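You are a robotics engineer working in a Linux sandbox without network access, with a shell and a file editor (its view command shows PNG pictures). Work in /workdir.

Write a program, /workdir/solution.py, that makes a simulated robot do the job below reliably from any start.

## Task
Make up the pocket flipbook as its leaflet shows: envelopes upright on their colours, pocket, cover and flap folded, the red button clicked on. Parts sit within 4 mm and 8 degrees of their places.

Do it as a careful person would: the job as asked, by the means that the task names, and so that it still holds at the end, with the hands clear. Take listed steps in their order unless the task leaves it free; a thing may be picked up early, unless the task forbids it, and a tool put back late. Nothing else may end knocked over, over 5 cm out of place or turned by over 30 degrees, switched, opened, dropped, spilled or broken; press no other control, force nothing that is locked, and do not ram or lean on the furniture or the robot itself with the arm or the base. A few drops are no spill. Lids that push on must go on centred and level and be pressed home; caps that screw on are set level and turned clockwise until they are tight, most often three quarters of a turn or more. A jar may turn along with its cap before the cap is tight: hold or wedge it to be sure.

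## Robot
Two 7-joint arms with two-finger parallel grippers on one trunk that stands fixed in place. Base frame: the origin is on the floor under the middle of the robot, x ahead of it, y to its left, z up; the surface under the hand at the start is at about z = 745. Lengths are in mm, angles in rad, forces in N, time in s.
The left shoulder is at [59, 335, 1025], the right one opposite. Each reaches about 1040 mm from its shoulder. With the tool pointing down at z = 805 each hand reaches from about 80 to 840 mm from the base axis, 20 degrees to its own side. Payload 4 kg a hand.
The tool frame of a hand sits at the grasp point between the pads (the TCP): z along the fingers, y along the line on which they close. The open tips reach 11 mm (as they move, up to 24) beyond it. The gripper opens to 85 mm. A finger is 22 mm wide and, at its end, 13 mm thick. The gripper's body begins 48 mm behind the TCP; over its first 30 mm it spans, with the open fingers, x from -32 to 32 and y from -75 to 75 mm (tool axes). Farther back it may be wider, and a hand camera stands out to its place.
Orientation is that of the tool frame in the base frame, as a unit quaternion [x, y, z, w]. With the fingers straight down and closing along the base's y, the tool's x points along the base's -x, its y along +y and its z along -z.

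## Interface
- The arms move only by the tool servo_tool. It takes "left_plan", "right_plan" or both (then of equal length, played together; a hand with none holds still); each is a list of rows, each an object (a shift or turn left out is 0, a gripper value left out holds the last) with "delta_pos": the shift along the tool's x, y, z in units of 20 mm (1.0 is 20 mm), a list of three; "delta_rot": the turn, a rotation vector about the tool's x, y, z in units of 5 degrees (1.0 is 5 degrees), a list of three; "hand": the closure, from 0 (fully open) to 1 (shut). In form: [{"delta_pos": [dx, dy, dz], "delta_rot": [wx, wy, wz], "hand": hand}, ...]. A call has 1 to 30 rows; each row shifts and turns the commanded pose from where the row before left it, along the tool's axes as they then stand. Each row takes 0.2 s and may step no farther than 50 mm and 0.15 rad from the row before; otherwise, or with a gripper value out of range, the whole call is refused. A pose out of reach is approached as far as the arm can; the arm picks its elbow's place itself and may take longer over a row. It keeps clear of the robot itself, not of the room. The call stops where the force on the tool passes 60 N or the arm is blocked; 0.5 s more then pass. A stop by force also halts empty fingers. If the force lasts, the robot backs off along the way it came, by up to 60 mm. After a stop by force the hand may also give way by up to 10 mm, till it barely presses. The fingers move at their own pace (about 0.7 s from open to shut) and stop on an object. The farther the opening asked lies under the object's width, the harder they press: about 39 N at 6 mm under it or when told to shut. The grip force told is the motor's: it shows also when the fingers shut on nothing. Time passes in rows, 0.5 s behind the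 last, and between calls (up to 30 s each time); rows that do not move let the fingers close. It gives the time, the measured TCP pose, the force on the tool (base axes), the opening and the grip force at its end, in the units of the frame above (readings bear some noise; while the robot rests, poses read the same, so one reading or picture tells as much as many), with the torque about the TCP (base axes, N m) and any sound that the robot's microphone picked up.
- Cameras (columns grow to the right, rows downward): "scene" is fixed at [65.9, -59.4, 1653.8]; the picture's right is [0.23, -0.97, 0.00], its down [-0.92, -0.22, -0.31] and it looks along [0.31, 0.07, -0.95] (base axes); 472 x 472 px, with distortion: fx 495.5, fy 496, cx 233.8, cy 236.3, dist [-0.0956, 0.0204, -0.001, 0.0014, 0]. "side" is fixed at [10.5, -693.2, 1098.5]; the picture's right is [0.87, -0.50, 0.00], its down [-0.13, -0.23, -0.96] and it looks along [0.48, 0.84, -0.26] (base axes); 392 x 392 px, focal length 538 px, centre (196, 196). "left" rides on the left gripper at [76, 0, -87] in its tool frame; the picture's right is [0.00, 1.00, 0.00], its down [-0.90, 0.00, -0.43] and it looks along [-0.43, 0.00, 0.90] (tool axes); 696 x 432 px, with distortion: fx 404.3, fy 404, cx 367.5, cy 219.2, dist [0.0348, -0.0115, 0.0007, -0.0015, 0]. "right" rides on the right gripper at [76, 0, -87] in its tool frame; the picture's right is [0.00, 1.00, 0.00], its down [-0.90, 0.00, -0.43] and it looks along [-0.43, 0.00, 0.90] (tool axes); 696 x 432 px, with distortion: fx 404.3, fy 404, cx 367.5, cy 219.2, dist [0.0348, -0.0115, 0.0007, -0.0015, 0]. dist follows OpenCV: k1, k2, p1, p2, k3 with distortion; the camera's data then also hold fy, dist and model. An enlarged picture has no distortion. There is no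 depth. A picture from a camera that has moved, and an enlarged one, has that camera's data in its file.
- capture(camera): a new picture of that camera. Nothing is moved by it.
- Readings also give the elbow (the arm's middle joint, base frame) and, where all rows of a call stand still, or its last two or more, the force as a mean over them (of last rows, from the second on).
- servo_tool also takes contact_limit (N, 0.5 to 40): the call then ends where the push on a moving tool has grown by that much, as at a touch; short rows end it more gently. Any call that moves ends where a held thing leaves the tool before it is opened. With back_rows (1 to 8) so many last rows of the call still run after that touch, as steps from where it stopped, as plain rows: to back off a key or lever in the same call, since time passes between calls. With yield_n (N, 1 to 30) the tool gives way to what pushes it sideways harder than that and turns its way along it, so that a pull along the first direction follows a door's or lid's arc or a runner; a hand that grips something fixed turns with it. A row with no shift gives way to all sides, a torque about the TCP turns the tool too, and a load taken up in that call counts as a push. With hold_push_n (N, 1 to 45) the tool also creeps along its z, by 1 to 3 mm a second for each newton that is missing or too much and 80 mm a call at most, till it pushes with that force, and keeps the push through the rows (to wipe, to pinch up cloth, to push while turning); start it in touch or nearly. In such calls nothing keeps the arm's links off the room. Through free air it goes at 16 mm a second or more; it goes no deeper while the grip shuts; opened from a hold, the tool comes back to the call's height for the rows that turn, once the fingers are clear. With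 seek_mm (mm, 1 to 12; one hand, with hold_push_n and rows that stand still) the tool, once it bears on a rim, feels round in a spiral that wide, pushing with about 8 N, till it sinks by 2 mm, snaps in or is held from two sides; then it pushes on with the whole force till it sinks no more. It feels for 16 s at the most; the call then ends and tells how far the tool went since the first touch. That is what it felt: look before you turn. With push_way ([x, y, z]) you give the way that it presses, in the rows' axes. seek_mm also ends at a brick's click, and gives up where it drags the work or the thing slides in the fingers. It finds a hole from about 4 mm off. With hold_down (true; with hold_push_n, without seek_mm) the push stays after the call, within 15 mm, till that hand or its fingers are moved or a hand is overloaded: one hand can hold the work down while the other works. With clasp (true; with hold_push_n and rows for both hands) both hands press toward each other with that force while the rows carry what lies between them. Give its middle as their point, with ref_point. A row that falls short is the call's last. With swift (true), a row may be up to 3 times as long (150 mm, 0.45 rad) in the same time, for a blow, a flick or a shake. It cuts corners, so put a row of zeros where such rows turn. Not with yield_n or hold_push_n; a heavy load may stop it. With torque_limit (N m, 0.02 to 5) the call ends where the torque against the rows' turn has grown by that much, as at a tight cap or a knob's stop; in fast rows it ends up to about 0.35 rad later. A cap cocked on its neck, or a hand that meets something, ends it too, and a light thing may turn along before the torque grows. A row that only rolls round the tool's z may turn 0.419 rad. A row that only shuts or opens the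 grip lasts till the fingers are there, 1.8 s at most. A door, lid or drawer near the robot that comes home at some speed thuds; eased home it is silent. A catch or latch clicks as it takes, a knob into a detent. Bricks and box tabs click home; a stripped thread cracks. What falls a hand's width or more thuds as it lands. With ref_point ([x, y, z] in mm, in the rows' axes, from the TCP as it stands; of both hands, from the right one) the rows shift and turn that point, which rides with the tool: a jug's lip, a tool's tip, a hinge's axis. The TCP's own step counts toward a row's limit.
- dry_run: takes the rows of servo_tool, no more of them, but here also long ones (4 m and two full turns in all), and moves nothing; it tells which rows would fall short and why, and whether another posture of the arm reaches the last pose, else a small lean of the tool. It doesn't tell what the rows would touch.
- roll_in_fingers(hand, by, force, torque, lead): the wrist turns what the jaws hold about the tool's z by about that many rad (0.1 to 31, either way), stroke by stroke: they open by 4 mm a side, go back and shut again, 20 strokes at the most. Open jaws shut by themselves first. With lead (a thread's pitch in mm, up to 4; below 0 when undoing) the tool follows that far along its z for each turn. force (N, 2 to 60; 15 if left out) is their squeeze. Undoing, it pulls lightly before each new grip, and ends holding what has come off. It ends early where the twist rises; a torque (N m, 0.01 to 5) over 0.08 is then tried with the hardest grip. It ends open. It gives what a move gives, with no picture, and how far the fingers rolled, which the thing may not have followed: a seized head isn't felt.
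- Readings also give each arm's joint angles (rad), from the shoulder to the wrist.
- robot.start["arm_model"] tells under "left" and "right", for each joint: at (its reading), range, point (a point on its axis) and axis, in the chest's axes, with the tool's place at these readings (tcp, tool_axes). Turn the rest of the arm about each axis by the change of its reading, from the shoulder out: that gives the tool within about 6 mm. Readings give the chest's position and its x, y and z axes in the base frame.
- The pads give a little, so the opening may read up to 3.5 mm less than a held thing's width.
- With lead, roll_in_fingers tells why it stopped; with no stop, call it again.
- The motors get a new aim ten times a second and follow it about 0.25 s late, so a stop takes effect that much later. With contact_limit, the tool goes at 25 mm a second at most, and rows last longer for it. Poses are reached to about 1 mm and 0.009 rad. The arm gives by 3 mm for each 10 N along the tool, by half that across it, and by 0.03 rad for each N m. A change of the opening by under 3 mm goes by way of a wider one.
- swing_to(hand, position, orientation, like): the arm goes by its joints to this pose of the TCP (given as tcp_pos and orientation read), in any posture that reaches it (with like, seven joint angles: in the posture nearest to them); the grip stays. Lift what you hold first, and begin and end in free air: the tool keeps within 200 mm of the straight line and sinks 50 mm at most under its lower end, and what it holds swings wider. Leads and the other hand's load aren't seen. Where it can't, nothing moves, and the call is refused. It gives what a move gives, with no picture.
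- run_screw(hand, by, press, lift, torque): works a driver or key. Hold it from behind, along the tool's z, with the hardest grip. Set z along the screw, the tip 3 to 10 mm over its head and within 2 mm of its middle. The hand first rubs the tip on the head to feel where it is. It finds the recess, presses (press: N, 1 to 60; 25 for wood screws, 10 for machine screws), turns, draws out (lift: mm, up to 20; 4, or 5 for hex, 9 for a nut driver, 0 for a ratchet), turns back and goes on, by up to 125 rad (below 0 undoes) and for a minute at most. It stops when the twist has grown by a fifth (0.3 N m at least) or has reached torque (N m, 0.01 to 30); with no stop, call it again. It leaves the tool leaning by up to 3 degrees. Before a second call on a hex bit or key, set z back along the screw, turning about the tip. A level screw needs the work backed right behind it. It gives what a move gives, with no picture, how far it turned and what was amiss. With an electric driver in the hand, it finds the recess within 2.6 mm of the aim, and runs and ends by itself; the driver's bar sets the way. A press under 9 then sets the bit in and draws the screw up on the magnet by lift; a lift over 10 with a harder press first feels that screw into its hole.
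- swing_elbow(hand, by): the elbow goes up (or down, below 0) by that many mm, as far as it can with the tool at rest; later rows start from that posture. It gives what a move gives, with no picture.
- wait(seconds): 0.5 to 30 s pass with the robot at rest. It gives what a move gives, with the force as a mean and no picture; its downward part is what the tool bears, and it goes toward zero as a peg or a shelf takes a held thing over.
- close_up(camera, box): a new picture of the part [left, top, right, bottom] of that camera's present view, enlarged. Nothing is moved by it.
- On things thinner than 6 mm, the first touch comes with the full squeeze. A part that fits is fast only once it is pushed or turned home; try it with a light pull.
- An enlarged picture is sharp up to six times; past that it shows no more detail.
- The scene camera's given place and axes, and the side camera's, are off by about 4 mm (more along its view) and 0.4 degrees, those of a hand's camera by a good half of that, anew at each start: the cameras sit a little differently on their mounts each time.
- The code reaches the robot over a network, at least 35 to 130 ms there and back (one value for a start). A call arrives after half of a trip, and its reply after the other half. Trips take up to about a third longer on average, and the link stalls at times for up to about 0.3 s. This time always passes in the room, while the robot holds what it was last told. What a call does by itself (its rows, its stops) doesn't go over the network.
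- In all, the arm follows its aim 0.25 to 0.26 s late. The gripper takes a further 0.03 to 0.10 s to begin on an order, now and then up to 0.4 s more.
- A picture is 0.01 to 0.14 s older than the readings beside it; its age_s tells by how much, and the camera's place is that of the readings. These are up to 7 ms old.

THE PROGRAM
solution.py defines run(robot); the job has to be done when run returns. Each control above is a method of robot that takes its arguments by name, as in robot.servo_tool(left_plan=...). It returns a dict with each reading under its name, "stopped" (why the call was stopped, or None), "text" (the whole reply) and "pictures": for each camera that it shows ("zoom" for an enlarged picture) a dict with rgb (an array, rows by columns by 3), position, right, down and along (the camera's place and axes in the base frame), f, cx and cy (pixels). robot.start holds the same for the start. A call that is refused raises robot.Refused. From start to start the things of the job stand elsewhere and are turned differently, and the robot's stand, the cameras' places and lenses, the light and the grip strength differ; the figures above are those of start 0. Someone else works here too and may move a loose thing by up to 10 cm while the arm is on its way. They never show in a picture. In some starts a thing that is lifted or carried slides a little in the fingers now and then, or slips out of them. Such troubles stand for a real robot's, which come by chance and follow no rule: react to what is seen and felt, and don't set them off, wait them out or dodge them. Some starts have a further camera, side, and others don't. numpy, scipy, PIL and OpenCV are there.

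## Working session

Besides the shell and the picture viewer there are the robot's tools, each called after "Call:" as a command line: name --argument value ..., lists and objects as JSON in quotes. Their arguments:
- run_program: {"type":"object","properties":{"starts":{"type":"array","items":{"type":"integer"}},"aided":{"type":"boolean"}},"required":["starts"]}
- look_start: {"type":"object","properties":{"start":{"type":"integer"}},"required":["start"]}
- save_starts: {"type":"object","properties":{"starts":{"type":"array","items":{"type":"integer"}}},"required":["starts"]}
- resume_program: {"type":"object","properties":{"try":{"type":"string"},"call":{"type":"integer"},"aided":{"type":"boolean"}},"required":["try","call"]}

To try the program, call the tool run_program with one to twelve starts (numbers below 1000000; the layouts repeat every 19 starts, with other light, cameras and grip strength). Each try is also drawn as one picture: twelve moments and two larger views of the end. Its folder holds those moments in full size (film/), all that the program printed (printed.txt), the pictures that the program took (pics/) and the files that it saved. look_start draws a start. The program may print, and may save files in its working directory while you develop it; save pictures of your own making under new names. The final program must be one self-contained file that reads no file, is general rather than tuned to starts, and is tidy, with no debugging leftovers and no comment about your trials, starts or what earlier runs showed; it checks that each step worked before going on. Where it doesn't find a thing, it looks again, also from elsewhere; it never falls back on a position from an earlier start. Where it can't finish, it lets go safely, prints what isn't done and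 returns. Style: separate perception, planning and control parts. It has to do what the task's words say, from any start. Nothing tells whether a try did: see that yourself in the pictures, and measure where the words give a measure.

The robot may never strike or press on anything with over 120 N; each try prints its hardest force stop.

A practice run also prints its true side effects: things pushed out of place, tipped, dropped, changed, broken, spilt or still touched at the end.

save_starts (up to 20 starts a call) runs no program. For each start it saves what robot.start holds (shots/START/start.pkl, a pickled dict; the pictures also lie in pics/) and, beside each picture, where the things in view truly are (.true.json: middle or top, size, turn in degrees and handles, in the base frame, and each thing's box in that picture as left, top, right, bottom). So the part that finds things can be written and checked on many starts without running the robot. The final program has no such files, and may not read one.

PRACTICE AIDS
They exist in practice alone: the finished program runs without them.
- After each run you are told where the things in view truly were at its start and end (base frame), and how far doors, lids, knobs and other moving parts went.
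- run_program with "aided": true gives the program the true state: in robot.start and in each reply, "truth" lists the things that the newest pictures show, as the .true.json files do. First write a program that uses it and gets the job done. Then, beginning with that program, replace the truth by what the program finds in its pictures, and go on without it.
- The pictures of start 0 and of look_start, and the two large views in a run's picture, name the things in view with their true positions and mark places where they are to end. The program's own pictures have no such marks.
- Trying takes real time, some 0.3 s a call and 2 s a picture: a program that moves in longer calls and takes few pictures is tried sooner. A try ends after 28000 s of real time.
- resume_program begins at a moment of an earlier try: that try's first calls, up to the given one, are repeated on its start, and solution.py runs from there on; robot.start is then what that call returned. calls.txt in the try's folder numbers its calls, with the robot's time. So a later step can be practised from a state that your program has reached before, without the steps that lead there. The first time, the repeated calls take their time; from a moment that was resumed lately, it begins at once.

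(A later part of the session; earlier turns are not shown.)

Call:
run_program --starts '[20,22,23,25,27,29,31,35]' --aided true

```text
start 20: the program ran to its end; ended at 266 s after 120 calls; force stops 0; side effects: folio pocket is still touched; picture: runs/114_start20/film.png
truly, at the start (base frame, mm): scored flipbook middle [380.0, -39.0, 755.0], turned -78.0 degrees; hook-backed envelope middle [354.0, 173.0, 759.0], turned -82.0 degrees; hook-backed envelope middle [367.0, -174.0, 759.0], turned -81.0 degrees; hook-backed envelope middle [452.0, -160.0, 759.0], turned -81.0 degrees; hook-backed envelope middle [269.0, 162.0, 759.0], turned -82.0 degrees; closure button middle [488.0, -29.0, 751.0], turned -103.0 degrees; tall fir half middle [531.0, 310.0, 797.0], turned -90.0 degrees; pocket flipbook leaflet middle [643.0, 15.0, 878.0], turned -89.0 degrees; window wall middle [469.0, 330.0, 780.0], turned -90.0 degrees; snowy roof middle [372.0, 298.0, 775.0], turned -90.0 degrees; gable wall middle [531.0, 394.0, 806.0], turned -90.0 degrees; scored flipbook cover middle [362.0, 52.0, 751.0], turned to 6.9 degrees (shut 90.0, open 0.0); envelope rest middle [409.0, -167.0, 751.0], turned 9.0 degrees; envelope rest middle [312.0, 168.0, 751.0], turned 8.0 degrees; short fir half middle [469.0, 414.0, 785.0], turned -90.0 degrees; scored flipbook closure flap middle [395.0, -108.0, 752.0], turned to 22.0 degrees (shut 90.0, open 0.0)
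truly, at the end (base frame, mm): scored flipbook middle [381.0, -27.0, 755.0], turned -85.0 degrees; hook-backed envelope middle [354.0, 173.0, 759.0], turned -82.0 degrees; hook-backed envelope middle [367.0, -174.0, 759.0], turned -81.0 degrees; hook-backed envelope middle [452.0, -160.0, 759.0], turned -81.0 degrees; hook-backed envelope middle [351.0, -30.0, 748.0], turned -85.0 degrees; closure button middle [488.0, -29.0, 751.0], turned -103.0 degrees; scored flipbook pocket middle [338.0, -43.0, 750.0], turned to 93.2 degrees (shut 90.0, open 0.0); scored flipbook wing middle [386.0, -76.0, 746.0], turned to 1.2 degrees (shut 90.0, open 0.0); scored flipbook gusset middle [322.0, -33.0, 748.0], turned to 87.9 degrees (shut 90.0, open 0.0); scored flipbook closure flap middle [388.0, -97.0, 753.0], turned to 22.0 degrees (shut 90.0, open 0.0); scored flipbook spine middle [377.0, 20.0, 746.0], turned to 0.5 degrees (shut 90.0, open 0.0); envelope rest middle [409.0, -167.0, 751.0], turned 9.0 degrees; scored flipbook cover middle [373.0, 66.0, 751.0], turned to 6.5 degrees (shut 90.0, open 0.0); envelope rest middle [312.0, 168.0, 751.0], turned 8.0 degrees; pocket flipbook leaflet middle [643.0, 15.0, 878.0], turned -89.0 degrees; snowy roof middle [372.0, 298.0, 775.0], turned -90.0 degrees
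truly, parts that move: scored flipbook cover turns from 90 (shut) to 0 (open) degrees: 6.9 at the start, 6.5 to 6.9 on the way, 6.5 at the end; scored flipbook closure flap turns from 90 (shut) to 0 (open) degrees: 22 at the start, 22 to 22 on the way, 22 at the end; scored flipbook spine turns from 90 (shut) to 0 (open) degrees: -0 at the start, -0 to 0.6 on the way, 0.5 at the end; scored flipbook gusset turns from 90 (shut) to 0 (open) degrees: -0 at the start, -0 to 93.1 on the way, 87.9 at the end; scored flipbook wing turns from 90 (shut) to 0 (open) degrees: -0 at the start, -0 to 1.2 on the way, 1.2 at the end; scored flipbook pocket turns from 90 (shut) to 0 (open) degrees: 20 at the start, 8.9 to 99.4 on the way, 93.2 at the end

start 22: the program ran to its end; ended at 338 s after 142 calls; force stops 0; side effects: folio pocket is still touched; picture: runs/114_start22/film.png
truly, at the start (base frame, mm): scored flipbook middle [452.0, -33.0, 755.0], turned -86.0 degrees; hook-backed envelope middle [480.0, 137.0, 759.0], turned -80.0 degrees; hook-backed envelope middle [407.0, -232.0, 759.0], turned -90.0 degrees; hook-backed envelope middle [493.0, -233.0, 759.0], turned -90.0 degrees; hook-backed envelope middle [395.0, 122.0, 759.0], turned -80.0 degrees; closure button middle [461.0, -135.0, 751.0], turned -157.0 degrees; scored flipbook cover middle [446.0, 60.0, 751.0], turned to 6.9 degrees (shut 90.0, open 0.0); envelope rest middle [438.0, 130.0, 751.0], turned 10.0 degrees; snowy roof middle [472.0, 248.0, 775.0], turned -90.0 degrees; window wall middle [569.0, 280.0, 780.0], turned -90.0 degrees; tall fir half middle [631.0, 260.0, 797.0], turned -90.0 degrees; pocket flipbook leaflet middle [668.0, -84.0, 878.0], turned -90.0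 degrees; scored flipbook spine middle [449.0, 14.0, 746.0], turned to -0.0 degrees (shut 90.0, open 0.0); envelope rest middle [450.0, -233.0, 751.0], turned 0.0 degrees; scored flipbook closure flap middle [458.0, -103.0, 752.0], turned to 22.0 degrees (shut 90.0, open 0.0); gable wall middle [631.0, 344.0, 806.0], turned -90.0 degrees
truly, at the end (base frame, mm): scored flipbook middle [467.0, -59.0, 755.0], turned -86.0 degrees; hook-backed envelope middle [480.0, 137.0, 759.0], turned -80.0 degrees; hook-backed envelope middle [407.0, -232.0, 759.0], turned -90.0 degrees; hook-backed envelope middle [493.0, -233.0, 759.0], turned -90.0 degrees; hook-backed envelope middle [437.0, -61.0, 748.0], turned -86.0 degrees; closure button middle [544.0, 48.0, 751.0], turned -157.0 degrees; scored flipbook pocket middle [423.0, -73.0, 750.0], turned to 93.8 degrees (shut 90.0, open 0.0); scored flipbook wing middle [471.0, -107.0, 746.0], turned to 1.2 degrees (shut 90.0, open 0.0); scored flipbook gusset middle [407.0, -63.0, 748.0], turned to 87.3 degrees (shut 90.0, open 0.0); scored flipbook closure flap middle [472.0, -129.0, 751.0], turned to 16.6 degrees (shut 90.0, open 0.0); scored flipbook spine middle [464.0, -11.0, 746.0], turned to 0.5 degrees (shut 90.0, open 0.0); scored flipbook cover middle [461.0, 35.0, 751.0], turned to 6.2 degrees (shut 90.0, open 0.0); envelope rest middle [450.0, -233.0, 751.0], turned 0.0 degrees; pocket flipbook leaflet middle [668.0, -84.0, 878.0], turned -90.0 degrees; envelope rest middle [438.0, 130.0, 751.0], turned 10.0 degrees; snowy roof middle [472.0, 248.0, 775.0], turned -90.0 degrees
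truly, parts that move: scored flipbook cover turns from 90 (shut) to 0 (open) degrees: 6.9 at the start, 6.2 to 6.9 on the way, 6.2 at the end; scored flipbook spine turns from 90 (shut) to 0 (open) degrees: -0 at the start, -0 to 0.6 on the way, 0.5 at the end; scored flipbook closure flap turns from 90 (shut) to 0 (open) degrees: 22 at the start, 8.6 to 22 on the way, 16.6 at the end; scored flipbook wing turns from 90 (shut) to 0 (open) degrees: -0 at the start, -5.1 to 1.2 on the way, 1.2 at the end; scored flipbook pocket turns from 90 (shut) to 0 (open) degrees: 20 at the start, 11.5 to 99.8 on the way, 93.8 at the end; scored flipbook gusset turns from 90 (shut) to 0 (open) degrees: -0 at the start, -0 to 89.4 on the way, 87.3 at the end

start 23: the program ran to its end; ended at 270 s after 121 calls; force stops 0; side effects: folio pocket is still touched; picture: runs/114_start23/film.png
truly, at the start (base frame, mm): scored flipbook middle [521.0, -45.0, 755.0], turned -111.0 degrees; hook-backed envelope middle [748.0, 43.0, 759.0], turned -132.0 degrees; hook-backed envelope middle [397.0, -134.0, 759.0], turned -134.0 degrees; hook-backed envelope middle [459.0, -194.0, 759.0], turned -134.0 degrees; hook-backed envelope middle [684.0, 101.0, 759.0], turned -132.0 degrees; closure button middle [407.0, -9.0, 751.0], turned 132.0 degrees; envelope rest middle [428.0, -164.0, 751.0], turned -44.0 degrees; scored flipbook closure flap middle [496.0, -111.0, 752.0], turned to 22.0 degrees (shut 90.0, open 0.0); scored flipbook wing middle [504.0, -91.0, 746.0], turned to -0.0 degrees (shut 90.0, open 0.0); pocket flipbook leaflet middle [744.0, -286.0, 878.0], turned -134.0 degrees; scored flipbook cover middle [554.0, 42.0, 751.0], turned to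 6.9 degrees (shut 90.0, open 0.0); battery tea light middle [689.0, 237.0, 763.0], turned -135.0 degrees; scored flipbook pocket middle [443.0, -28.0, 751.0], turned to 20.0 degrees (shut 90.0, open 0.0); scored flipbook spine middle [538.0, -1.0, 746.0], turned to -0.0 degrees (shut 90.0, open 0.0); scored flipbook gusset middle [462.0, -23.0, 746.0], turned to -0.0 degrees (shut 90.0, open 0.0); snowy roof middle [757.0, 160.0, 775.0], turned -135.0 degrees
truly, at the end (base frame, mm): scored flipbook middle [524.0, -47.0, 755.0], turned -111.0 degrees; hook-backed envelope middle [748.0, 43.0, 759.0], turned -132.0 degrees; hook-backed envelope middle [397.0, -134.0, 759.0], turned -134.0 degrees; hook-backed envelope middle [459.0, -194.0, 759.0], turned -134.0 degrees; hook-backed envelope middle [495.0, -36.0, 748.0], turned -111.0 degrees; closure button middle [631.0, 4.0, 751.0], turned 132.0 degrees; scored flipbook pocket middle [476.0, -41.0, 750.0], turned to 107.5 degrees (shut 90.0, open 0.0); scored flipbook wing middle [506.0, -92.0, 746.0], turned to 1.4 degrees (shut 90.0, open 0.0); scored flipbook gusset middle [467.0, -26.0, 748.0], turned to 73.3 degrees (shut 90.0, open 0.0); scored flipbook closure flap middle [499.0, -113.0, 753.0], turned to 22.0 degrees (shut 90.0, open 0.0); scored flipbook spine middle [541.0, -3.0, 746.0], turned to 0.5 degrees (shut 90.0, open 0.0); envelope rest middle [428.0, -164.0, 751.0], turned -44.0 degrees; scored flipbook cover middle [557.0, 40.0, 751.0], turned to 6.9 degrees (shut 90.0, open 0.0); envelope rest middle [716.0, 72.0, 751.0], turned -42.0 degrees; snowy roof middle [757.0, 160.0, 775.0], turned -135.0 degrees; battery tea light middle [689.0, 237.0, 763.0], turned -135.0 degrees
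truly, parts that move: scored flipbook closure flap turns from 90 (shut) to 0 (open) degrees: 22 at the start, 22 to 22 on the way, 22 at the end; scored flipbook wing turns from 90 (shut) to 0 (open) degrees: -0 at the start, -0 to 1.4 on the way, 1.4 at the end; scored flipbook cover turns from 90 (shut) to 0 (open) degrees: 6.9 at the start, 6.9 to 6.9 on the way, 6.9 at the end; scored flipbook pocket turns from 90 (shut) to 0 (open) degrees: 20 at the start, 20 to 107.5 on the way, 107.5 at the end; scored flipbook spine turns from 90 (shut) to 0 (open) degrees: -0 at the start, -0 to 0.6 on the way, 0.5 at the end; scored flipbook gusset turns from 90 (shut) to 0 (open) degrees: -0 at the start, -0 to 82.1 on the way, 73.3 at the end

start 25: the program ran to its end; ended at 259 s after 138 calls; force stops 0; side effects: folio pocket is still touched; picture: runs/114_start25/film.png
truly, at the start (base frame, mm): scored flipbook middle [456.0, 78.0, 755.0], turned -67.0 degrees; hook-backed envelope middle [435.0, 290.0, 759.0], turned -93.0 degrees; hook-backed envelope middle [393.0, -70.0, 759.0], turned -85.0 degrees; hook-backed envelope middle [478.0, -63.0, 759.0], turned -85.0 degrees; hook-backed envelope middle [349.0, 294.0, 759.0], turned -93.0 degrees; closure button middle [369.0, -136.0, 751.0], turned 19.0 degrees; snowy roof middle [422.0, 398.0, 775.0], turned -90.0 degrees; envelope rest middle [392.0, 292.0, 751.0], turned -3.0 degrees; window wall middle [519.0, 430.0, 780.0], turned -90.0 degrees; envelope rest middle [435.0, -66.0, 751.0], turned 5.0 degrees; scored flipbook pocket middle [388.0, 37.0, 751.0], turned to 20.0 degrees (shut 90.0, open 0.0); tall fir half middle [581.0, 410.0, 797.0], turned -90.0 degrees;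 scored flipbook cover middle [420.0, 164.0, 751.0], turned to 6.9 degrees (shut 90.0, open 0.0); scored flipbook gusset middle [399.0, 54.0, 746.0], turned to -0.0 degrees (shut 90.0, open 0.0); scored flipbook closure flap middle [483.0, 13.0, 752.0], turned to 22.0 degrees (shut 90.0, open 0.0); scored flipbook wing middle [475.0, 33.0, 746.0], turned to -0.0 degrees (shut 90.0, open 0.0)
truly, at the end (base frame, mm): scored flipbook middle [458.0, 86.0, 755.0], turned -67.0 degrees; hook-backed envelope middle [435.0, 290.0, 759.0], turned -93.0 degrees; hook-backed envelope middle [393.0, -70.0, 759.0], turned -85.0 degrees; hook-backed envelope middle [478.0, -63.0, 759.0], turned -85.0 degrees; hook-backed envelope middle [429.0, 74.0, 748.0], turned -67.0 degrees; closure button middle [502.0, 200.0, 751.0], turned 19.0 degrees; scored flipbook pocket middle [421.0, 58.0, 750.0], turned to 88.5 degrees (shut 90.0, open 0.0); scored flipbook wing middle [477.0, 41.0, 746.0], turned to 1.1 degrees (shut 90.0, open 0.0); scored flipbook gusset middle [402.0, 63.0, 748.0], turned to 92.7 degrees (shut 90.0, open 0.0); scored flipbook closure flap middle [485.0, 21.0, 753.0], turned to 22.0 degrees (shut 90.0, open 0.0); scored flipbook spine middle [439.0, 130.0, 746.0], turned to 0.5 degrees (shut 90.0, open 0.0); envelope rest middle [435.0, -66.0, 751.0], turned 5.0 degrees; scored flipbook cover middle [421.0, 172.0, 751.0], turned to 6.6 degrees (shut 90.0, open 0.0); envelope rest middle [392.0, 292.0, 751.0], turned -3.0 degrees; pocket flipbook leaflet middle [714.0, 133.0, 878.0], turned -92.0 degrees; snowy roof middle [422.0, 398.0, 775.0], turned -90.0 degrees
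truly, parts that move: scored flipbook pocket turns from 90 (shut) to 0 (open) degrees: 20 at the start, 7.3 to 99.1 on the way, 88.5 at the end; scored flipbook cover turns from 90 (shut) to 0 (open) degrees: 6.9 at the start, 6.6 to 6.9 on the way, 6.6 at the end; scored flipbook gusset turns from 90 (shut) to 0 (open) degrees: -0 at the start, -0 to 94.1 on the way, 92.7 at the end; scored flipbook closure flap turns from 90 (shut) to 0 (open) degrees: 22 at the start, 22 to 22 on the way, 22 at the end; scored flipbook wing turns from 90 (shut) to 0 (open) degrees: -0 at the start, -0 to 1.1 on the way, 1.1 at the end; scored flipbook spine turns from 90 (shut) to 0 (open) degrees: -0 at the start, -0 to 0.6 on the way, 0.5 at the end

start 27: the program ran to its end; ended at 353 s after 154 calls; force stops 0; side effects: folio pocket is still touched; picture: runs/114_start27/film.png
truly, at the start (base frame, mm): scored flipbook middle [342.0, -61.0, 755.0], turned -105.0 degrees; hook-backed envelope middle [364.0, 118.0, 759.0], turned -103.0 degrees; hook-backed envelope middle [304.0, -246.0, 759.0], turned -89.0 degrees; hook-backed envelope middle [390.0, -245.0, 759.0], turned -89.0 degrees; hook-backed envelope middle [280.0, 137.0, 759.0], turned -103.0 degrees; closure button middle [303.0, -178.0, 751.0], turned -86.0 degrees; tall fir half middle [531.0, 260.0, 797.0], turned -90.0 degrees; window wall middle [469.0, 280.0, 780.0], turned -90.0 degrees; pocket flipbook leaflet middle [636.0, -38.0, 878.0], turned -86.0 degrees; gable wall middle [531.0, 344.0, 806.0], turned -90.0 degrees; snowy roof middle [372.0, 248.0, 775.0], turned -90.0 degrees; envelope rest middle [347.0, -246.0, 751.0], turned 1.0 degrees; short fir half middle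 [469.0, 364.0, 785.0], turned -90.0 degrees; scored flipbook cover middle [366.0, 29.0, 751.0], turned to 6.9 degrees (shut 90.0, open 0.0); envelope rest middle [322.0, 128.0, 751.0], turned -13.0 degrees; scored flipbook closure flap middle [325.0, -129.0, 752.0], turned to 22.0 degrees (shut 90.0, open 0.0)
truly, at the end (base frame, mm): scored flipbook middle [379.0, -57.0, 755.0], turned -97.0 degrees; hook-backed envelope middle [364.0, 118.0, 759.0], turned -103.0 degrees; hook-backed envelope middle [304.0, -246.0, 759.0], turned -89.0 degrees; hook-backed envelope middle [390.0, -245.0, 759.0], turned -89.0 degrees; hook-backed envelope middle [350.0, -54.0, 748.0], turned -97.0 degrees; closure button middle [472.0, 20.0, 751.0], turned -86.0 degrees; scored flipbook pocket middle [333.0, -63.0, 750.0], turned to 91.7 degrees (shut 90.0, open 0.0); scored flipbook gusset middle [320.0, -50.0, 748.0], turned to 89.4 degrees (shut 90.0, open 0.0); scored flipbook wing middle [373.0, -105.0, 746.0], turned to 1.1 degrees (shut 90.0, open 0.0); scored flipbook closure flap middle [371.0, -127.0, 753.0], turned to 22.0 degrees (shut 90.0, open 0.0); scored flipbook spine middle [385.0, -10.0, 746.0], turned to 0.5 degrees (shut 90.0, open 0.0); scored flipbook cover middle [390.0, 35.0, 751.0], turned to 6.6 degrees (shut 90.0, open 0.0); envelope rest middle [347.0, -246.0, 751.0], turned 1.0 degrees; envelope rest middle [322.0, 128.0, 751.0], turned -13.0 degrees; pocket flipbook leaflet middle [636.0, -38.0, 878.0], turned -86.0 degrees; snowy roof middle [372.0, 248.0, 775.0], turned -90.0 degrees
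truly, parts that move: scored flipbook cover turns from 90 (shut) to 0 (open) degrees: 6.9 at the start, 6.5 to 6.9 on the way, 6.6 at the end; scored flipbook closure flap turns from 90 (shut) to 0 (open) degrees: 22 at the start, 22 to 22 on the way, 22 at the end; scored flipbook spine turns from 90 (shut) to 0 (open) degrees: -0 at the start, -0 to 0.6 on the way, 0.5 at the end; scored flipbook gusset turns from 90 (shut) to 0 (open) degrees: -0 at the start, -0 to 92.4 on the way, 89.4 at the end; scored flipbook wing turns from 90 (shut) to 0 (open) degrees: -0 at the start, -0 to 1.1 on the way, 1.1 at the end; scored flipbook pocket turns from 90 (shut) to 0 (open) degrees: 20 at the start, 8.3 to 99.8 on the way, 91.7 at the end

start 29: the program ran to its end; ended at 258 s after 134 calls; force stops 0; side effects: folio pocket is still touched; picture: runs/114_start29/film.png
truly, at the start (base frame, mm): scored flipbook middle [428.0, 43.0, 755.0], turned -67.0 degrees; hook-backed envelope middle [527.0, 235.0, 759.0], turned -103.0 degrees; hook-backed envelope middle [409.0, -123.0, 759.0], turned -86.0 degrees; hook-backed envelope middle [495.0, -117.0, 759.0], turned -86.0 degrees; hook-backed envelope middle [443.0, 255.0, 759.0], turned -103.0 degrees; closure button middle [338.0, -78.0, 751.0], turned -162.0 degrees; envelope rest middle [452.0, -120.0, 751.0], turned 4.0 degrees; scored flipbook closure flap middle [455.0, -22.0, 752.0], turned to 22.0 degrees (shut 90.0, open 0.0); scored flipbook wing middle [447.0, -2.0, 746.0], turned to -0.0 degrees (shut 90.0, open 0.0); scored flipbook pocket middle [360.0, 3.0, 751.0], turned to 20.0 degrees (shut 90.0, open 0.0); scored flipbook cover middle [393.0, 129.0, 751.0], turned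 to 6.9 degrees (shut 90.0, open 0.0); envelope rest middle [485.0, 245.0, 751.0], turned -13.0 degrees; snowy roof middle [472.0, 348.0, 775.0], turned -90.0 degrees; scored flipbook gusset middle [371.0, 19.0, 746.0], turned to -0.0 degrees (shut 90.0, open 0.0); scored flipbook spine middle [410.0, 87.0, 746.0], turned to -0.0 degrees (shut 90.0, open 0.0); battery tea light middle [370.0, 355.0, 763.0], turned -90.0 degrees
truly, at the end (base frame, mm): scored flipbook middle [429.0, 43.0, 755.0], turned -67.0 degrees; hook-backed envelope middle [527.0, 235.0, 759.0], turned -103.0 degrees; hook-backed envelope middle [409.0, -123.0, 759.0], turned -86.0 degrees; hook-backed envelope middle [495.0, -117.0, 759.0], turned -86.0 degrees; hook-backed envelope middle [402.0, 32.0, 748.0], turned -67.0 degrees; closure button middle [473.0, 155.0, 751.0], turned -163.0 degrees; scored flipbook pocket middle [391.0, 14.0, 750.0], turned to 101.4 degrees (shut 90.0, open 0.0); scored flipbook wing middle [448.0, -2.0, 746.0], turned to 1.1 degrees (shut 90.0, open 0.0); scored flipbook gusset middle [374.0, 19.0, 748.0], turned to 79.7 degrees (shut 90.0, open 0.0); scored flipbook closure flap middle [456.0, -22.0, 753.0], turned to 22.0 degrees (shut 90.0, open 0.0); scored flipbook spine middle [411.0, 87.0, 746.0], turned to 0.5 degrees (shut 90.0, open 0.0); envelope rest middle [452.0, -120.0, 751.0], turned 4.0 degrees; scored flipbook cover middle [393.0, 129.0, 751.0], turned to 6.8 degrees (shut 90.0, open 0.0); envelope rest middle [485.0, 245.0, 751.0], turned -13.0 degrees; pocket flipbook leaflet middle [707.0, 24.0, 878.0], turned -95.0 degrees; snowy roof middle [472.0, 348.0, 775.0], turned -90.0 degrees
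truly, parts that move: scored flipbook closure flap turns from 90 (shut) to 0 (open) degrees: 22 at the start, 22 to 22 on the way, 22 at the end; scored flipbook wing turns from 90 (shut) to 0 (open) degrees: -0 at the start, -0 to 1.1 on the way, 1.1 at the end; scored flipbook pocket turns from 90 (shut) to 0 (open) degrees: 20 at the start, 18.8 to 104.7 on the way, 101.4 at the end; scored flipbook cover turns from 90 (shut) to 0 (open) degrees: 6.9 at the start, 6.8 to 6.9 on the way, 6.8 at the end; scored flipbook gusset turns from 90 (shut) to 0 (open) degrees: -0 at the start, -0 to 84 on the way, 79.7 at the end; scored flipbook spine turns from 90 (shut) to 0 (open) degrees: -0 at the start, -0 to 0.6 on the way, 0.5 at the end

start 31: the program ran to its end; ended at 265 s after 139 calls; force stops 0; side effects: folio pocket is still touched; picture: runs/114_start31/film.png
truly, at the start (base frame, mm): scored flipbook middle [481.0, -29.0, 755.0], turned -109.0 degrees; hook-backed envelope middle [483.0, 156.0, 759.0], turned -87.0 degrees; hook-backed envelope middle [430.0, -257.0, 759.0], turned -76.0 degrees; hook-backed envelope middle [514.0, -235.0, 759.0], turned -76.0 degrees; hook-backed envelope middle [397.0, 151.0, 759.0], turned -87.0 degrees; closure button middle [338.0, 53.0, 751.0], turned -123.0 degrees; snowy roof middle [472.0, 248.0, 775.0], turned -90.0 degrees; window wall middle [569.0, 280.0, 780.0], turned -90.0 degrees; tall fir half middle [631.0, 260.0, 797.0], turned -90.0 degrees; envelope rest middle [440.0, 153.0, 751.0], turned 3.0 degrees; gable wall middle [631.0, 344.0, 806.0], turned -90.0 degrees; scored flipbook cover middle [511.0, 59.0, 751.0], turned to 6.9 degrees (shut 90.0, open 0.0);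 short fir half middle [569.0, 364.0, 785.0], turned -90.0 degrees; battery tea light middle [370.0, 255.0, 763.0], turned -90.0 degrees; scored flipbook spine middle [497.0, 16.0, 746.0], turned to -0.0 degrees (shut 90.0, open 0.0); scored flipbook gusset middle [422.0, -9.0, 746.0], turned to -0.0 degrees (shut 90.0, open 0.0)
truly, at the end (base frame, mm): scored flipbook middle [484.0, -30.0, 755.0], turned -109.0 degrees; hook-backed envelope middle [483.0, 156.0, 759.0], turned -87.0 degrees; hook-backed envelope middle [430.0, -257.0, 759.0], turned -76.0 degrees; hook-backed envelope middle [514.0, -235.0, 759.0], turned -76.0 degrees; hook-backed envelope middle [455.0, -21.0, 748.0], turned -108.0 degrees; closure button middle [590.0, 23.0, 751.0], turned -123.0 degrees; scored flipbook pocket middle [437.0, -27.0, 750.0], turned to 99.9 degrees (shut 90.0, open 0.0); scored flipbook wing middle [468.0, -76.0, 746.0], turned to 1.4 degrees (shut 90.0, open 0.0); scored flipbook gusset middle [427.0, -11.0, 748.0], turned to 81.1 degrees (shut 90.0, open 0.0); scored flipbook closure flap middle [461.0, -97.0, 753.0], turned to 22.0 degrees (shut 90.0, open 0.0); scored flipbook spine middle [499.0, 15.0, 746.0], turned to 0.5 degrees (shut 90.0, open 0.0); scored flipbook cover middle [513.0, 58.0, 751.0], turned to 6.8 degrees (shut 90.0, open 0.0); envelope rest middle [472.0, -246.0, 751.0], turned 14.0 degrees; envelope rest middle [440.0, 153.0, 751.0], turned 3.0 degrees; pocket flipbook leaflet middle [722.0, -27.0, 878.0], turned -99.0 degrees; snowy roof middle [472.0, 248.0, 775.0], turned -90.0 degrees
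truly, parts that move: scored flipbook cover turns from 90 (shut) to 0 (open) degrees: 6.9 at the start, 6.8 to 6.9 on the way, 6.8 at the end; scored flipbook spine turns from 90 (shut) to 0 (open) degrees: -0 at the start, -0 to 0.6 on the way, 0.5 at the end; scored flipbook gusset turns from 90 (shut) to 0 (open) degrees: -0 at the start, -0 to 86.1 on the way, 81.1 at the end; scored flipbook closure flap turns from 90 (shut) to 0 (open) degrees: 22 at the start, 22 to 22 on the way, 22 at the end; scored flipbook wing turns from 90 (shut) to 0 (open) degrees: -0 at the start, -0 to 1.4 on the way, 1.4 at the end; scored flipbook pocket turns from 90 (shut) to 0 (open) degrees: 20 at the start, 14.1 to 100 on the way, 99.9 at the end

start 35: the program ran to its end; ended at 259 s after 128 calls; force stops 0; side effects: folio pocket is still touched; picture: runs/114_start35/film.png
truly, at the start (base frame, mm): scored flipbook middle [429.0, -41.0, 755.0], turned -100.0 degrees; hook-backed envelope middle [398.0, 151.0, 759.0], turned -88.0 degrees; hook-backed envelope middle [331.0, -211.0, 759.0], turned -110.0 degrees; hook-backed envelope middle [412.0, -240.0, 759.0], turned -110.0 degrees; hook-backed envelope middle [312.0, 148.0, 759.0], turned -88.0 degrees; closure button middle [368.0, -125.0, 751.0], turned 73.0 degrees; window wall middle [519.0, 280.0, 780.0], turned -90.0 degrees; tall fir half middle [581.0, 260.0, 797.0], turned -90.0 degrees; pocket flipbook leaflet middle [629.0, -63.0, 878.0], turned -86.0 degrees; snowy roof middle [422.0, 248.0, 775.0], turned -90.0 degrees; gable wall middle [581.0, 344.0, 806.0], turned -90.0 degrees; envelope rest middle [371.0, -226.0, 751.0], turned -20.0 degrees; scored flipbook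 closure flap middle [417.0, -110.0, 752.0], turned to 22.0 degrees (shut 90.0, open 0.0); short fir half middle [519.0, 364.0, 785.0], turned -90.0 degrees; scored flipbook wing middle [420.0, -89.0, 746.0], turned to -0.0 degrees (shut 90.0, open 0.0); envelope rest middle [355.0, 150.0, 751.0], turned 2.0 degrees
truly, at the end (base frame, mm): scored flipbook middle [431.0, -42.0, 755.0], turned -100.0 degrees; hook-backed envelope middle [398.0, 151.0, 759.0], turned -88.0 degrees; hook-backed envelope middle [331.0, -211.0, 759.0], turned -110.0 degrees; hook-backed envelope middle [412.0, -240.0, 759.0], turned -110.0 degrees; hook-backed envelope middle [402.0, -37.0, 748.0], turned -99.0 degrees; closure button middle [359.0, 56.0, 751.0], turned 73.0 degrees; scored flipbook pocket middle [384.0, -45.0, 750.0], turned to 96.6 degrees (shut 90.0, open 0.0); scored flipbook wing middle [422.0, -89.0, 746.0], turned to 1.3 degrees (shut 90.0, open 0.0); scored flipbook gusset middle [371.0, -31.0, 748.0], turned to 84.6 degrees (shut 90.0, open 0.0); scored flipbook closure flap middle [419.0, -111.0, 753.0], turned to 22.0 degrees (shut 90.0, open 0.0); scored flipbook spine middle [439.0, 5.0, 746.0], turned to 0.5 degrees (shut 90.0, open 0.0); scored flipbook cover middle [446.0, 50.0, 751.0], turned to 6.7 degrees (shut 90.0, open 0.0); envelope rest middle [371.0, -226.0, 751.0], turned -20.0 degrees; pocket flipbook leaflet middle [629.0, -63.0, 878.0], turned -86.0 degrees; envelope rest middle [355.0, 150.0, 751.0], turned 2.0 degrees; snowy roof middle [422.0, 248.0, 775.0], turned -90.0 degrees
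truly, parts that move: scored flipbook closure flap turns from 90 (shut) to 0 (open) degrees: 22 at the start, 22 to 22 on the way, 22 at the end; scored flipbook wing turns from 90 (shut) to 0 (open) degrees: -0 at the start, -0 to 1.3 on the way, 1.3 at the end; scored flipbook spine turns from 90 (shut) to 0 (open) degrees: -0 at the start, -0 to 0.6 on the way, 0.5 at the end; scored flipbook cover turns from 90 (shut) to 0 (open) degrees: 6.9 at the start, 6.7 to 6.9 on the way, 6.7 at the end; scored flipbook gusset turns from 90 (shut) to 0 (open) degrees: -0 at the start, -0 to 90.3 on the way, 84.6 at the end; scored flipbook pocket turns from 90 (shut) to 0 (open) degrees: 20 at the start, 12 to 96.7 on the way, 96.6 at the end
```

```bash
cd /workdir && ls && cat build.py && wc -l src/* && cat /tmp/g.py; cat exp_s.py
```

```text
build.py
calsets.pkl
coll.py
collect.py
cs.py
cv.sh
d1.py
dev.py
dr.sh
e1.py
ed.py
exp.py
exp_a.py
exp_d.py
exp_drop.py
exp_e.py
exp_fine.py
exp_g.py
exp_h.py
exp_i.py
exp_j.py
exp_k.py
exp_m.py
exp_n.py
exp_p.py
exp_q.py
exp_r.py
exp_rec.py
exp_s.py
exp_sp.py
exp_sw.py
expl.py
fine.sh
fl.sh
hg.py
hh.py
hs.sh
kin.py
lay.json
layouts.py
ld.sh
lg.sh
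lib0.py
lib1.py
lq.sh
lx.sh
mk.sh
mkx.py
mock.py
mont.py
old
ov.py
pics
pk.sh
rectify.py
rp.py
runs
shots
solution.py
sp.sh
src
st.py
start0
t1.py
t10.py
t11.py
t12.py
t13.py
t14.py
t15.py
t16.py
t17.py
t18.py
t19.py
t2.py
t20.py
t21.py
t22.py
t23.py
t24.py
t25.py
t26.py
t27.py
t28.py
t29.py
t3.py
t30.py
t31.py
t32.py
t33.py
t34.py
t4.py
t5.py
t6.py
t7.py
t8.py
t9.py
top.py
view
wrap.py
"""build.py final | dev [first=K from=RUN last=K watch=a,b exp=file]"""
import sys,glob,base64,pickle,re
src=''.join(open(f).read() for f in sorted(glob.glob('/workdir/src/[a-f]_*.py')))
src=re.sub(r'\n{4,}','\n\n\n',src)
o=dict(a.split('=') for a in sys.argv[2:])
if sys.argv[1]=='dev':
    first=int(o.get('first',0)); st=''
    if 'from' in o:
        fs=[f for r in o['from'].split(',') for f in sorted(glob.glob(f"/workdir/runs/{r}*/state{first}.pkl"))]; S=[pickle.load(open(f,'rb')) for f in fs]
        st=base64.b64encode(pickle.dumps(S)).decode(); print('resume',[(f.split('/')[3],s['n']) for f,s in zip(fs,S)])
    src+=f"\nFIRST={first};LAST={int(o.get('last',99))};WATCH={o.get('watch','').split(',')!r};STATE={st!r}\n"+open('/workdir/wrap.py').read()
    if 'exp' in o: src+=open(o['exp']).read()
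compile(src,'solution.py','exec'); open('/workdir/solution.py','w').write(src)
   174 src/a_geom.py
   157 src/b_view.py
   313 src/b_w_fit.py
   139 src/c_kin.py
    36 src/d_hand.py
   421 src/d_plan.py
   218 src/e_ctl.py
   147 src/f_find.py
   538 src/f_job.py
    83 src/x_dev.py
  2226 total
import re,glob,sys,numpy as np
for f in sorted(glob.glob(f'runs/{sys.argv[1]}*/log.txt')):
    t=open(f).read()
    L=re.findall(r'FINE square_gusset r \[([^\]]*)\] other \[([^\]]*)\] F \[([^\]]*)\] +# fine g(\d+) p(\d+)',t)
    d=re.findall(r'# done[69] g(\d+) p(\d+)',t)
    if len(L)<3: continue
    A=np.array([[*map(float,(l[0]+','+l[1]+','+l[2]).split(',')),float(l[3]),float(l[4])] for l in L])
    tr=A[:,1]-A[:,4]; tr-=tr[1]
    print(f.split('/')[1][-3:], ' '.join('%.2f/%d'%(a,g) for a,g in zip(tr[2:],A[2:,8])),[x[0] for x in d])

import sys
_play = Arm.play
def play(self, rows, **k):
    r = _play(self, rows, **k); f = sys._getframe(1); names = []
    while f: names.append(f.f_code.co_name); f = f.f_back
    if 'square_gusset' in names:
        o = J.left; tip = self.pos + 24 * self.rot[:, 2]
        builtins.print('  FINE square_gusset r', np.round(J.book.local(tip), 2).tolist(), 'other', np.round(J.book.local(o.pos)[:2], 2).tolist(), 'F', np.round(self.force @ J.book.rot, 1).tolist(), end=' ', file=LOG)
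        if np.any(rows[0].get('delta_rot', 0)) and np.linalg.norm(rows[0]['delta_rot']) > 0.03 or len(rows) > 6: info('fine', r=60)
        else: builtins.print('   # fine g0 p0', file=LOG)
    elif 'sweep_pocket' in names and 'lift_pocket' not in names: info('sweep', r=60)
    return r
Arm.play = play
def experiment(J):
    J.finder.survey(); J.make_room(); J.put_envelope('cream'); J.fold_pocket(); info('done6')
```

```bash
cd /workdir && diff -r old/src_108 src
```

```text
diff -r old/src_108/d_plan.py src/d_plan.py
69c69
<     for strip, way in ((10, ((90, 18, 33, 12), (90, 2, 33, 12))),
---
>     for strip, way in ((10, ((90, 18, 33, 12), (120, 20, 33, 12), (140, 24, 33, 12), (90, 18, 33, 12), (90, 2, 33, 12))),
95c95
< GUSSET_LIFTED, GUSSET_UPRIGHT = 1.7, 3.95
---
> GUSSET_TRAVEL = 4.2
107c107,117
< PROBES = [np.zeros(3)] + [radius * heading(angle + 12 * radius) for radius in (2.2, 4) for angle in range(0, 360, 60)]
---
> BUTTON_CATCH = 1.7
> 
> 
> def likeliest_offset(misses):
>     """Where to let the button down next, given the offsets at which it has come to stand on top of the pin."""
>     def catches(offsets):
>         return np.exp(-(np.linalg.norm(spots - offsets, axis=-1) / BUTTON_CATCH) ** 4)
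> 
>     spots = np.array([[x, y, 0] for x, y in product(np.linspace(-6, 6, 25), repeat=2)])
>     chance = np.exp(-np.linalg.norm(spots, axis=1) / 1.2) * np.prod([1 - 0.95 * catches(miss) for miss in misses], 0)
>     return spots[(catches(spots[:, None]) @ chance).argmax()]
diff -r old/src_108/f_job.py src/f_job.py
295,297c295,300
<         """Bear on the foot of the upright pocket, and draw it up and in till the gusset under it stands upright."""
<         def travel():
<             return (right.pos - self.left.pos - start) @ inward
---
>         """Bear on the foot of the upright pocket, and draw it up and in till the gusset under it stands upright.
> 
>         The last stretch is made by tilting the hand, which moves its tip in finer steps than shifting it does.
>         """
>         def reached():
>             return (right.pos + tip_reach(0) * right.rot[:, 2] - self.left.pos) @ inward
302,304c305,307
<         start = right.pos - self.left.pos
<         for lift in (2, 1.5, 0.7, 0.5, 0.5):
<             if travel() < GUSSET_LIFTED:
---
>         upright = reached() + GUSSET_TRAVEL
>         for lift in (2, 1.2, 0.7, 0.5, 0.5):
>             if upright - reached() > 3:
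307,308c310,315
<             if travel() < GUSSET_UPRIGHT:
<                 right.shift(0.4 * inward + 0.22 * UP)
---
>             if (missing := upright - reached()) > 1.3:
>                 right.shift(0.4 * inward + 0.15 * missing * UP)
>         for _ in range(6):
>             if (missing := upright - reached()) > 0.3:
>                 tilt = turn(self.book.u, np.degrees(min(missing, 1.3) / tip_reach(0)))
>                 right.go((right.aim - 0.45 * inward, tilt @ right.aim_rot))
478c485
<         for height in (25, 32, 20):
---
>         for height in (25, 32, 20, 28):
489,490c496,498
<                 return self.feel_for_pin((np.r_[pin[:2], TABLE + PIN[2] + 3] - press[1] @ foot, press[1]), foot)
<         raise Failed("the stud and the button do not show")
---
>                 if self.feel_for_pin((np.r_[pin[:2], TABLE + PIN[2] + 3] - press[1] @ foot, press[1]), foot):
>                     return True
>         raise Failed("the button did not find the stud")
494c502
<         left = self.left
---
>         left, misses = self.left, []
496,497c504,505
<         for offset in PROBES:
<             left.settle((start[0] + offset, start[1]), within=0.3, step=5)
---
>         while len(misses) < 8 and left.holds(self.span):
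>             left.settle((start[0] + likeliest_offset(misses), start[1]), step=5)
499,500c507,509
<             if left.clicked or (left.pos + left.rot @ foot)[2] - TABLE < PIN[2] - 2.5:
<                 left.press(10, lead=5)
---
>             reached = left.pos + left.rot @ foot
>             if left.clicked or reached[2] < TABLE + PIN[2] - 0.6:
>                 left.press(10, lead=8)
502a512
>             misses.append((reached - start[0] - start[1] @ foot) * [1, 1, 0])
504,506c514
<             if not self.still_carried("button"):
<                 return False
<         raise Failed("the button did not find the stud")
---
>         return False
run 059: gusset squaring in (final 56..72), cover overdrive 98 lands 73..97 OK. cream fallen on book NOT seen (paleness), false positive on blue patch
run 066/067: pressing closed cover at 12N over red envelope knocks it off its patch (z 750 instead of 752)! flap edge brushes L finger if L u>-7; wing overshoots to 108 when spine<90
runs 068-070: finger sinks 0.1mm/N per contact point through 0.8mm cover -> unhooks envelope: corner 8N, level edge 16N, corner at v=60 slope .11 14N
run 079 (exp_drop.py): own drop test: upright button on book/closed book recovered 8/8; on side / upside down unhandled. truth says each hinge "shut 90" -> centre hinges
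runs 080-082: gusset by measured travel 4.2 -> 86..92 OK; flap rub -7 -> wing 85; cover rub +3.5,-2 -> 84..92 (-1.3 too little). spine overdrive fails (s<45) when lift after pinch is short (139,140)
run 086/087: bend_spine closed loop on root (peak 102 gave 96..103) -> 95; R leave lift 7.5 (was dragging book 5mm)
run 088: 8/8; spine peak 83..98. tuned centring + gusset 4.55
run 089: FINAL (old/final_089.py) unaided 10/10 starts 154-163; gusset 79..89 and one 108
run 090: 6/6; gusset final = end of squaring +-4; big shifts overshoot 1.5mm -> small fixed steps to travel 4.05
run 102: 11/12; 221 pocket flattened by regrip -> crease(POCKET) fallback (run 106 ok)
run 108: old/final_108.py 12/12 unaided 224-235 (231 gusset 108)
```

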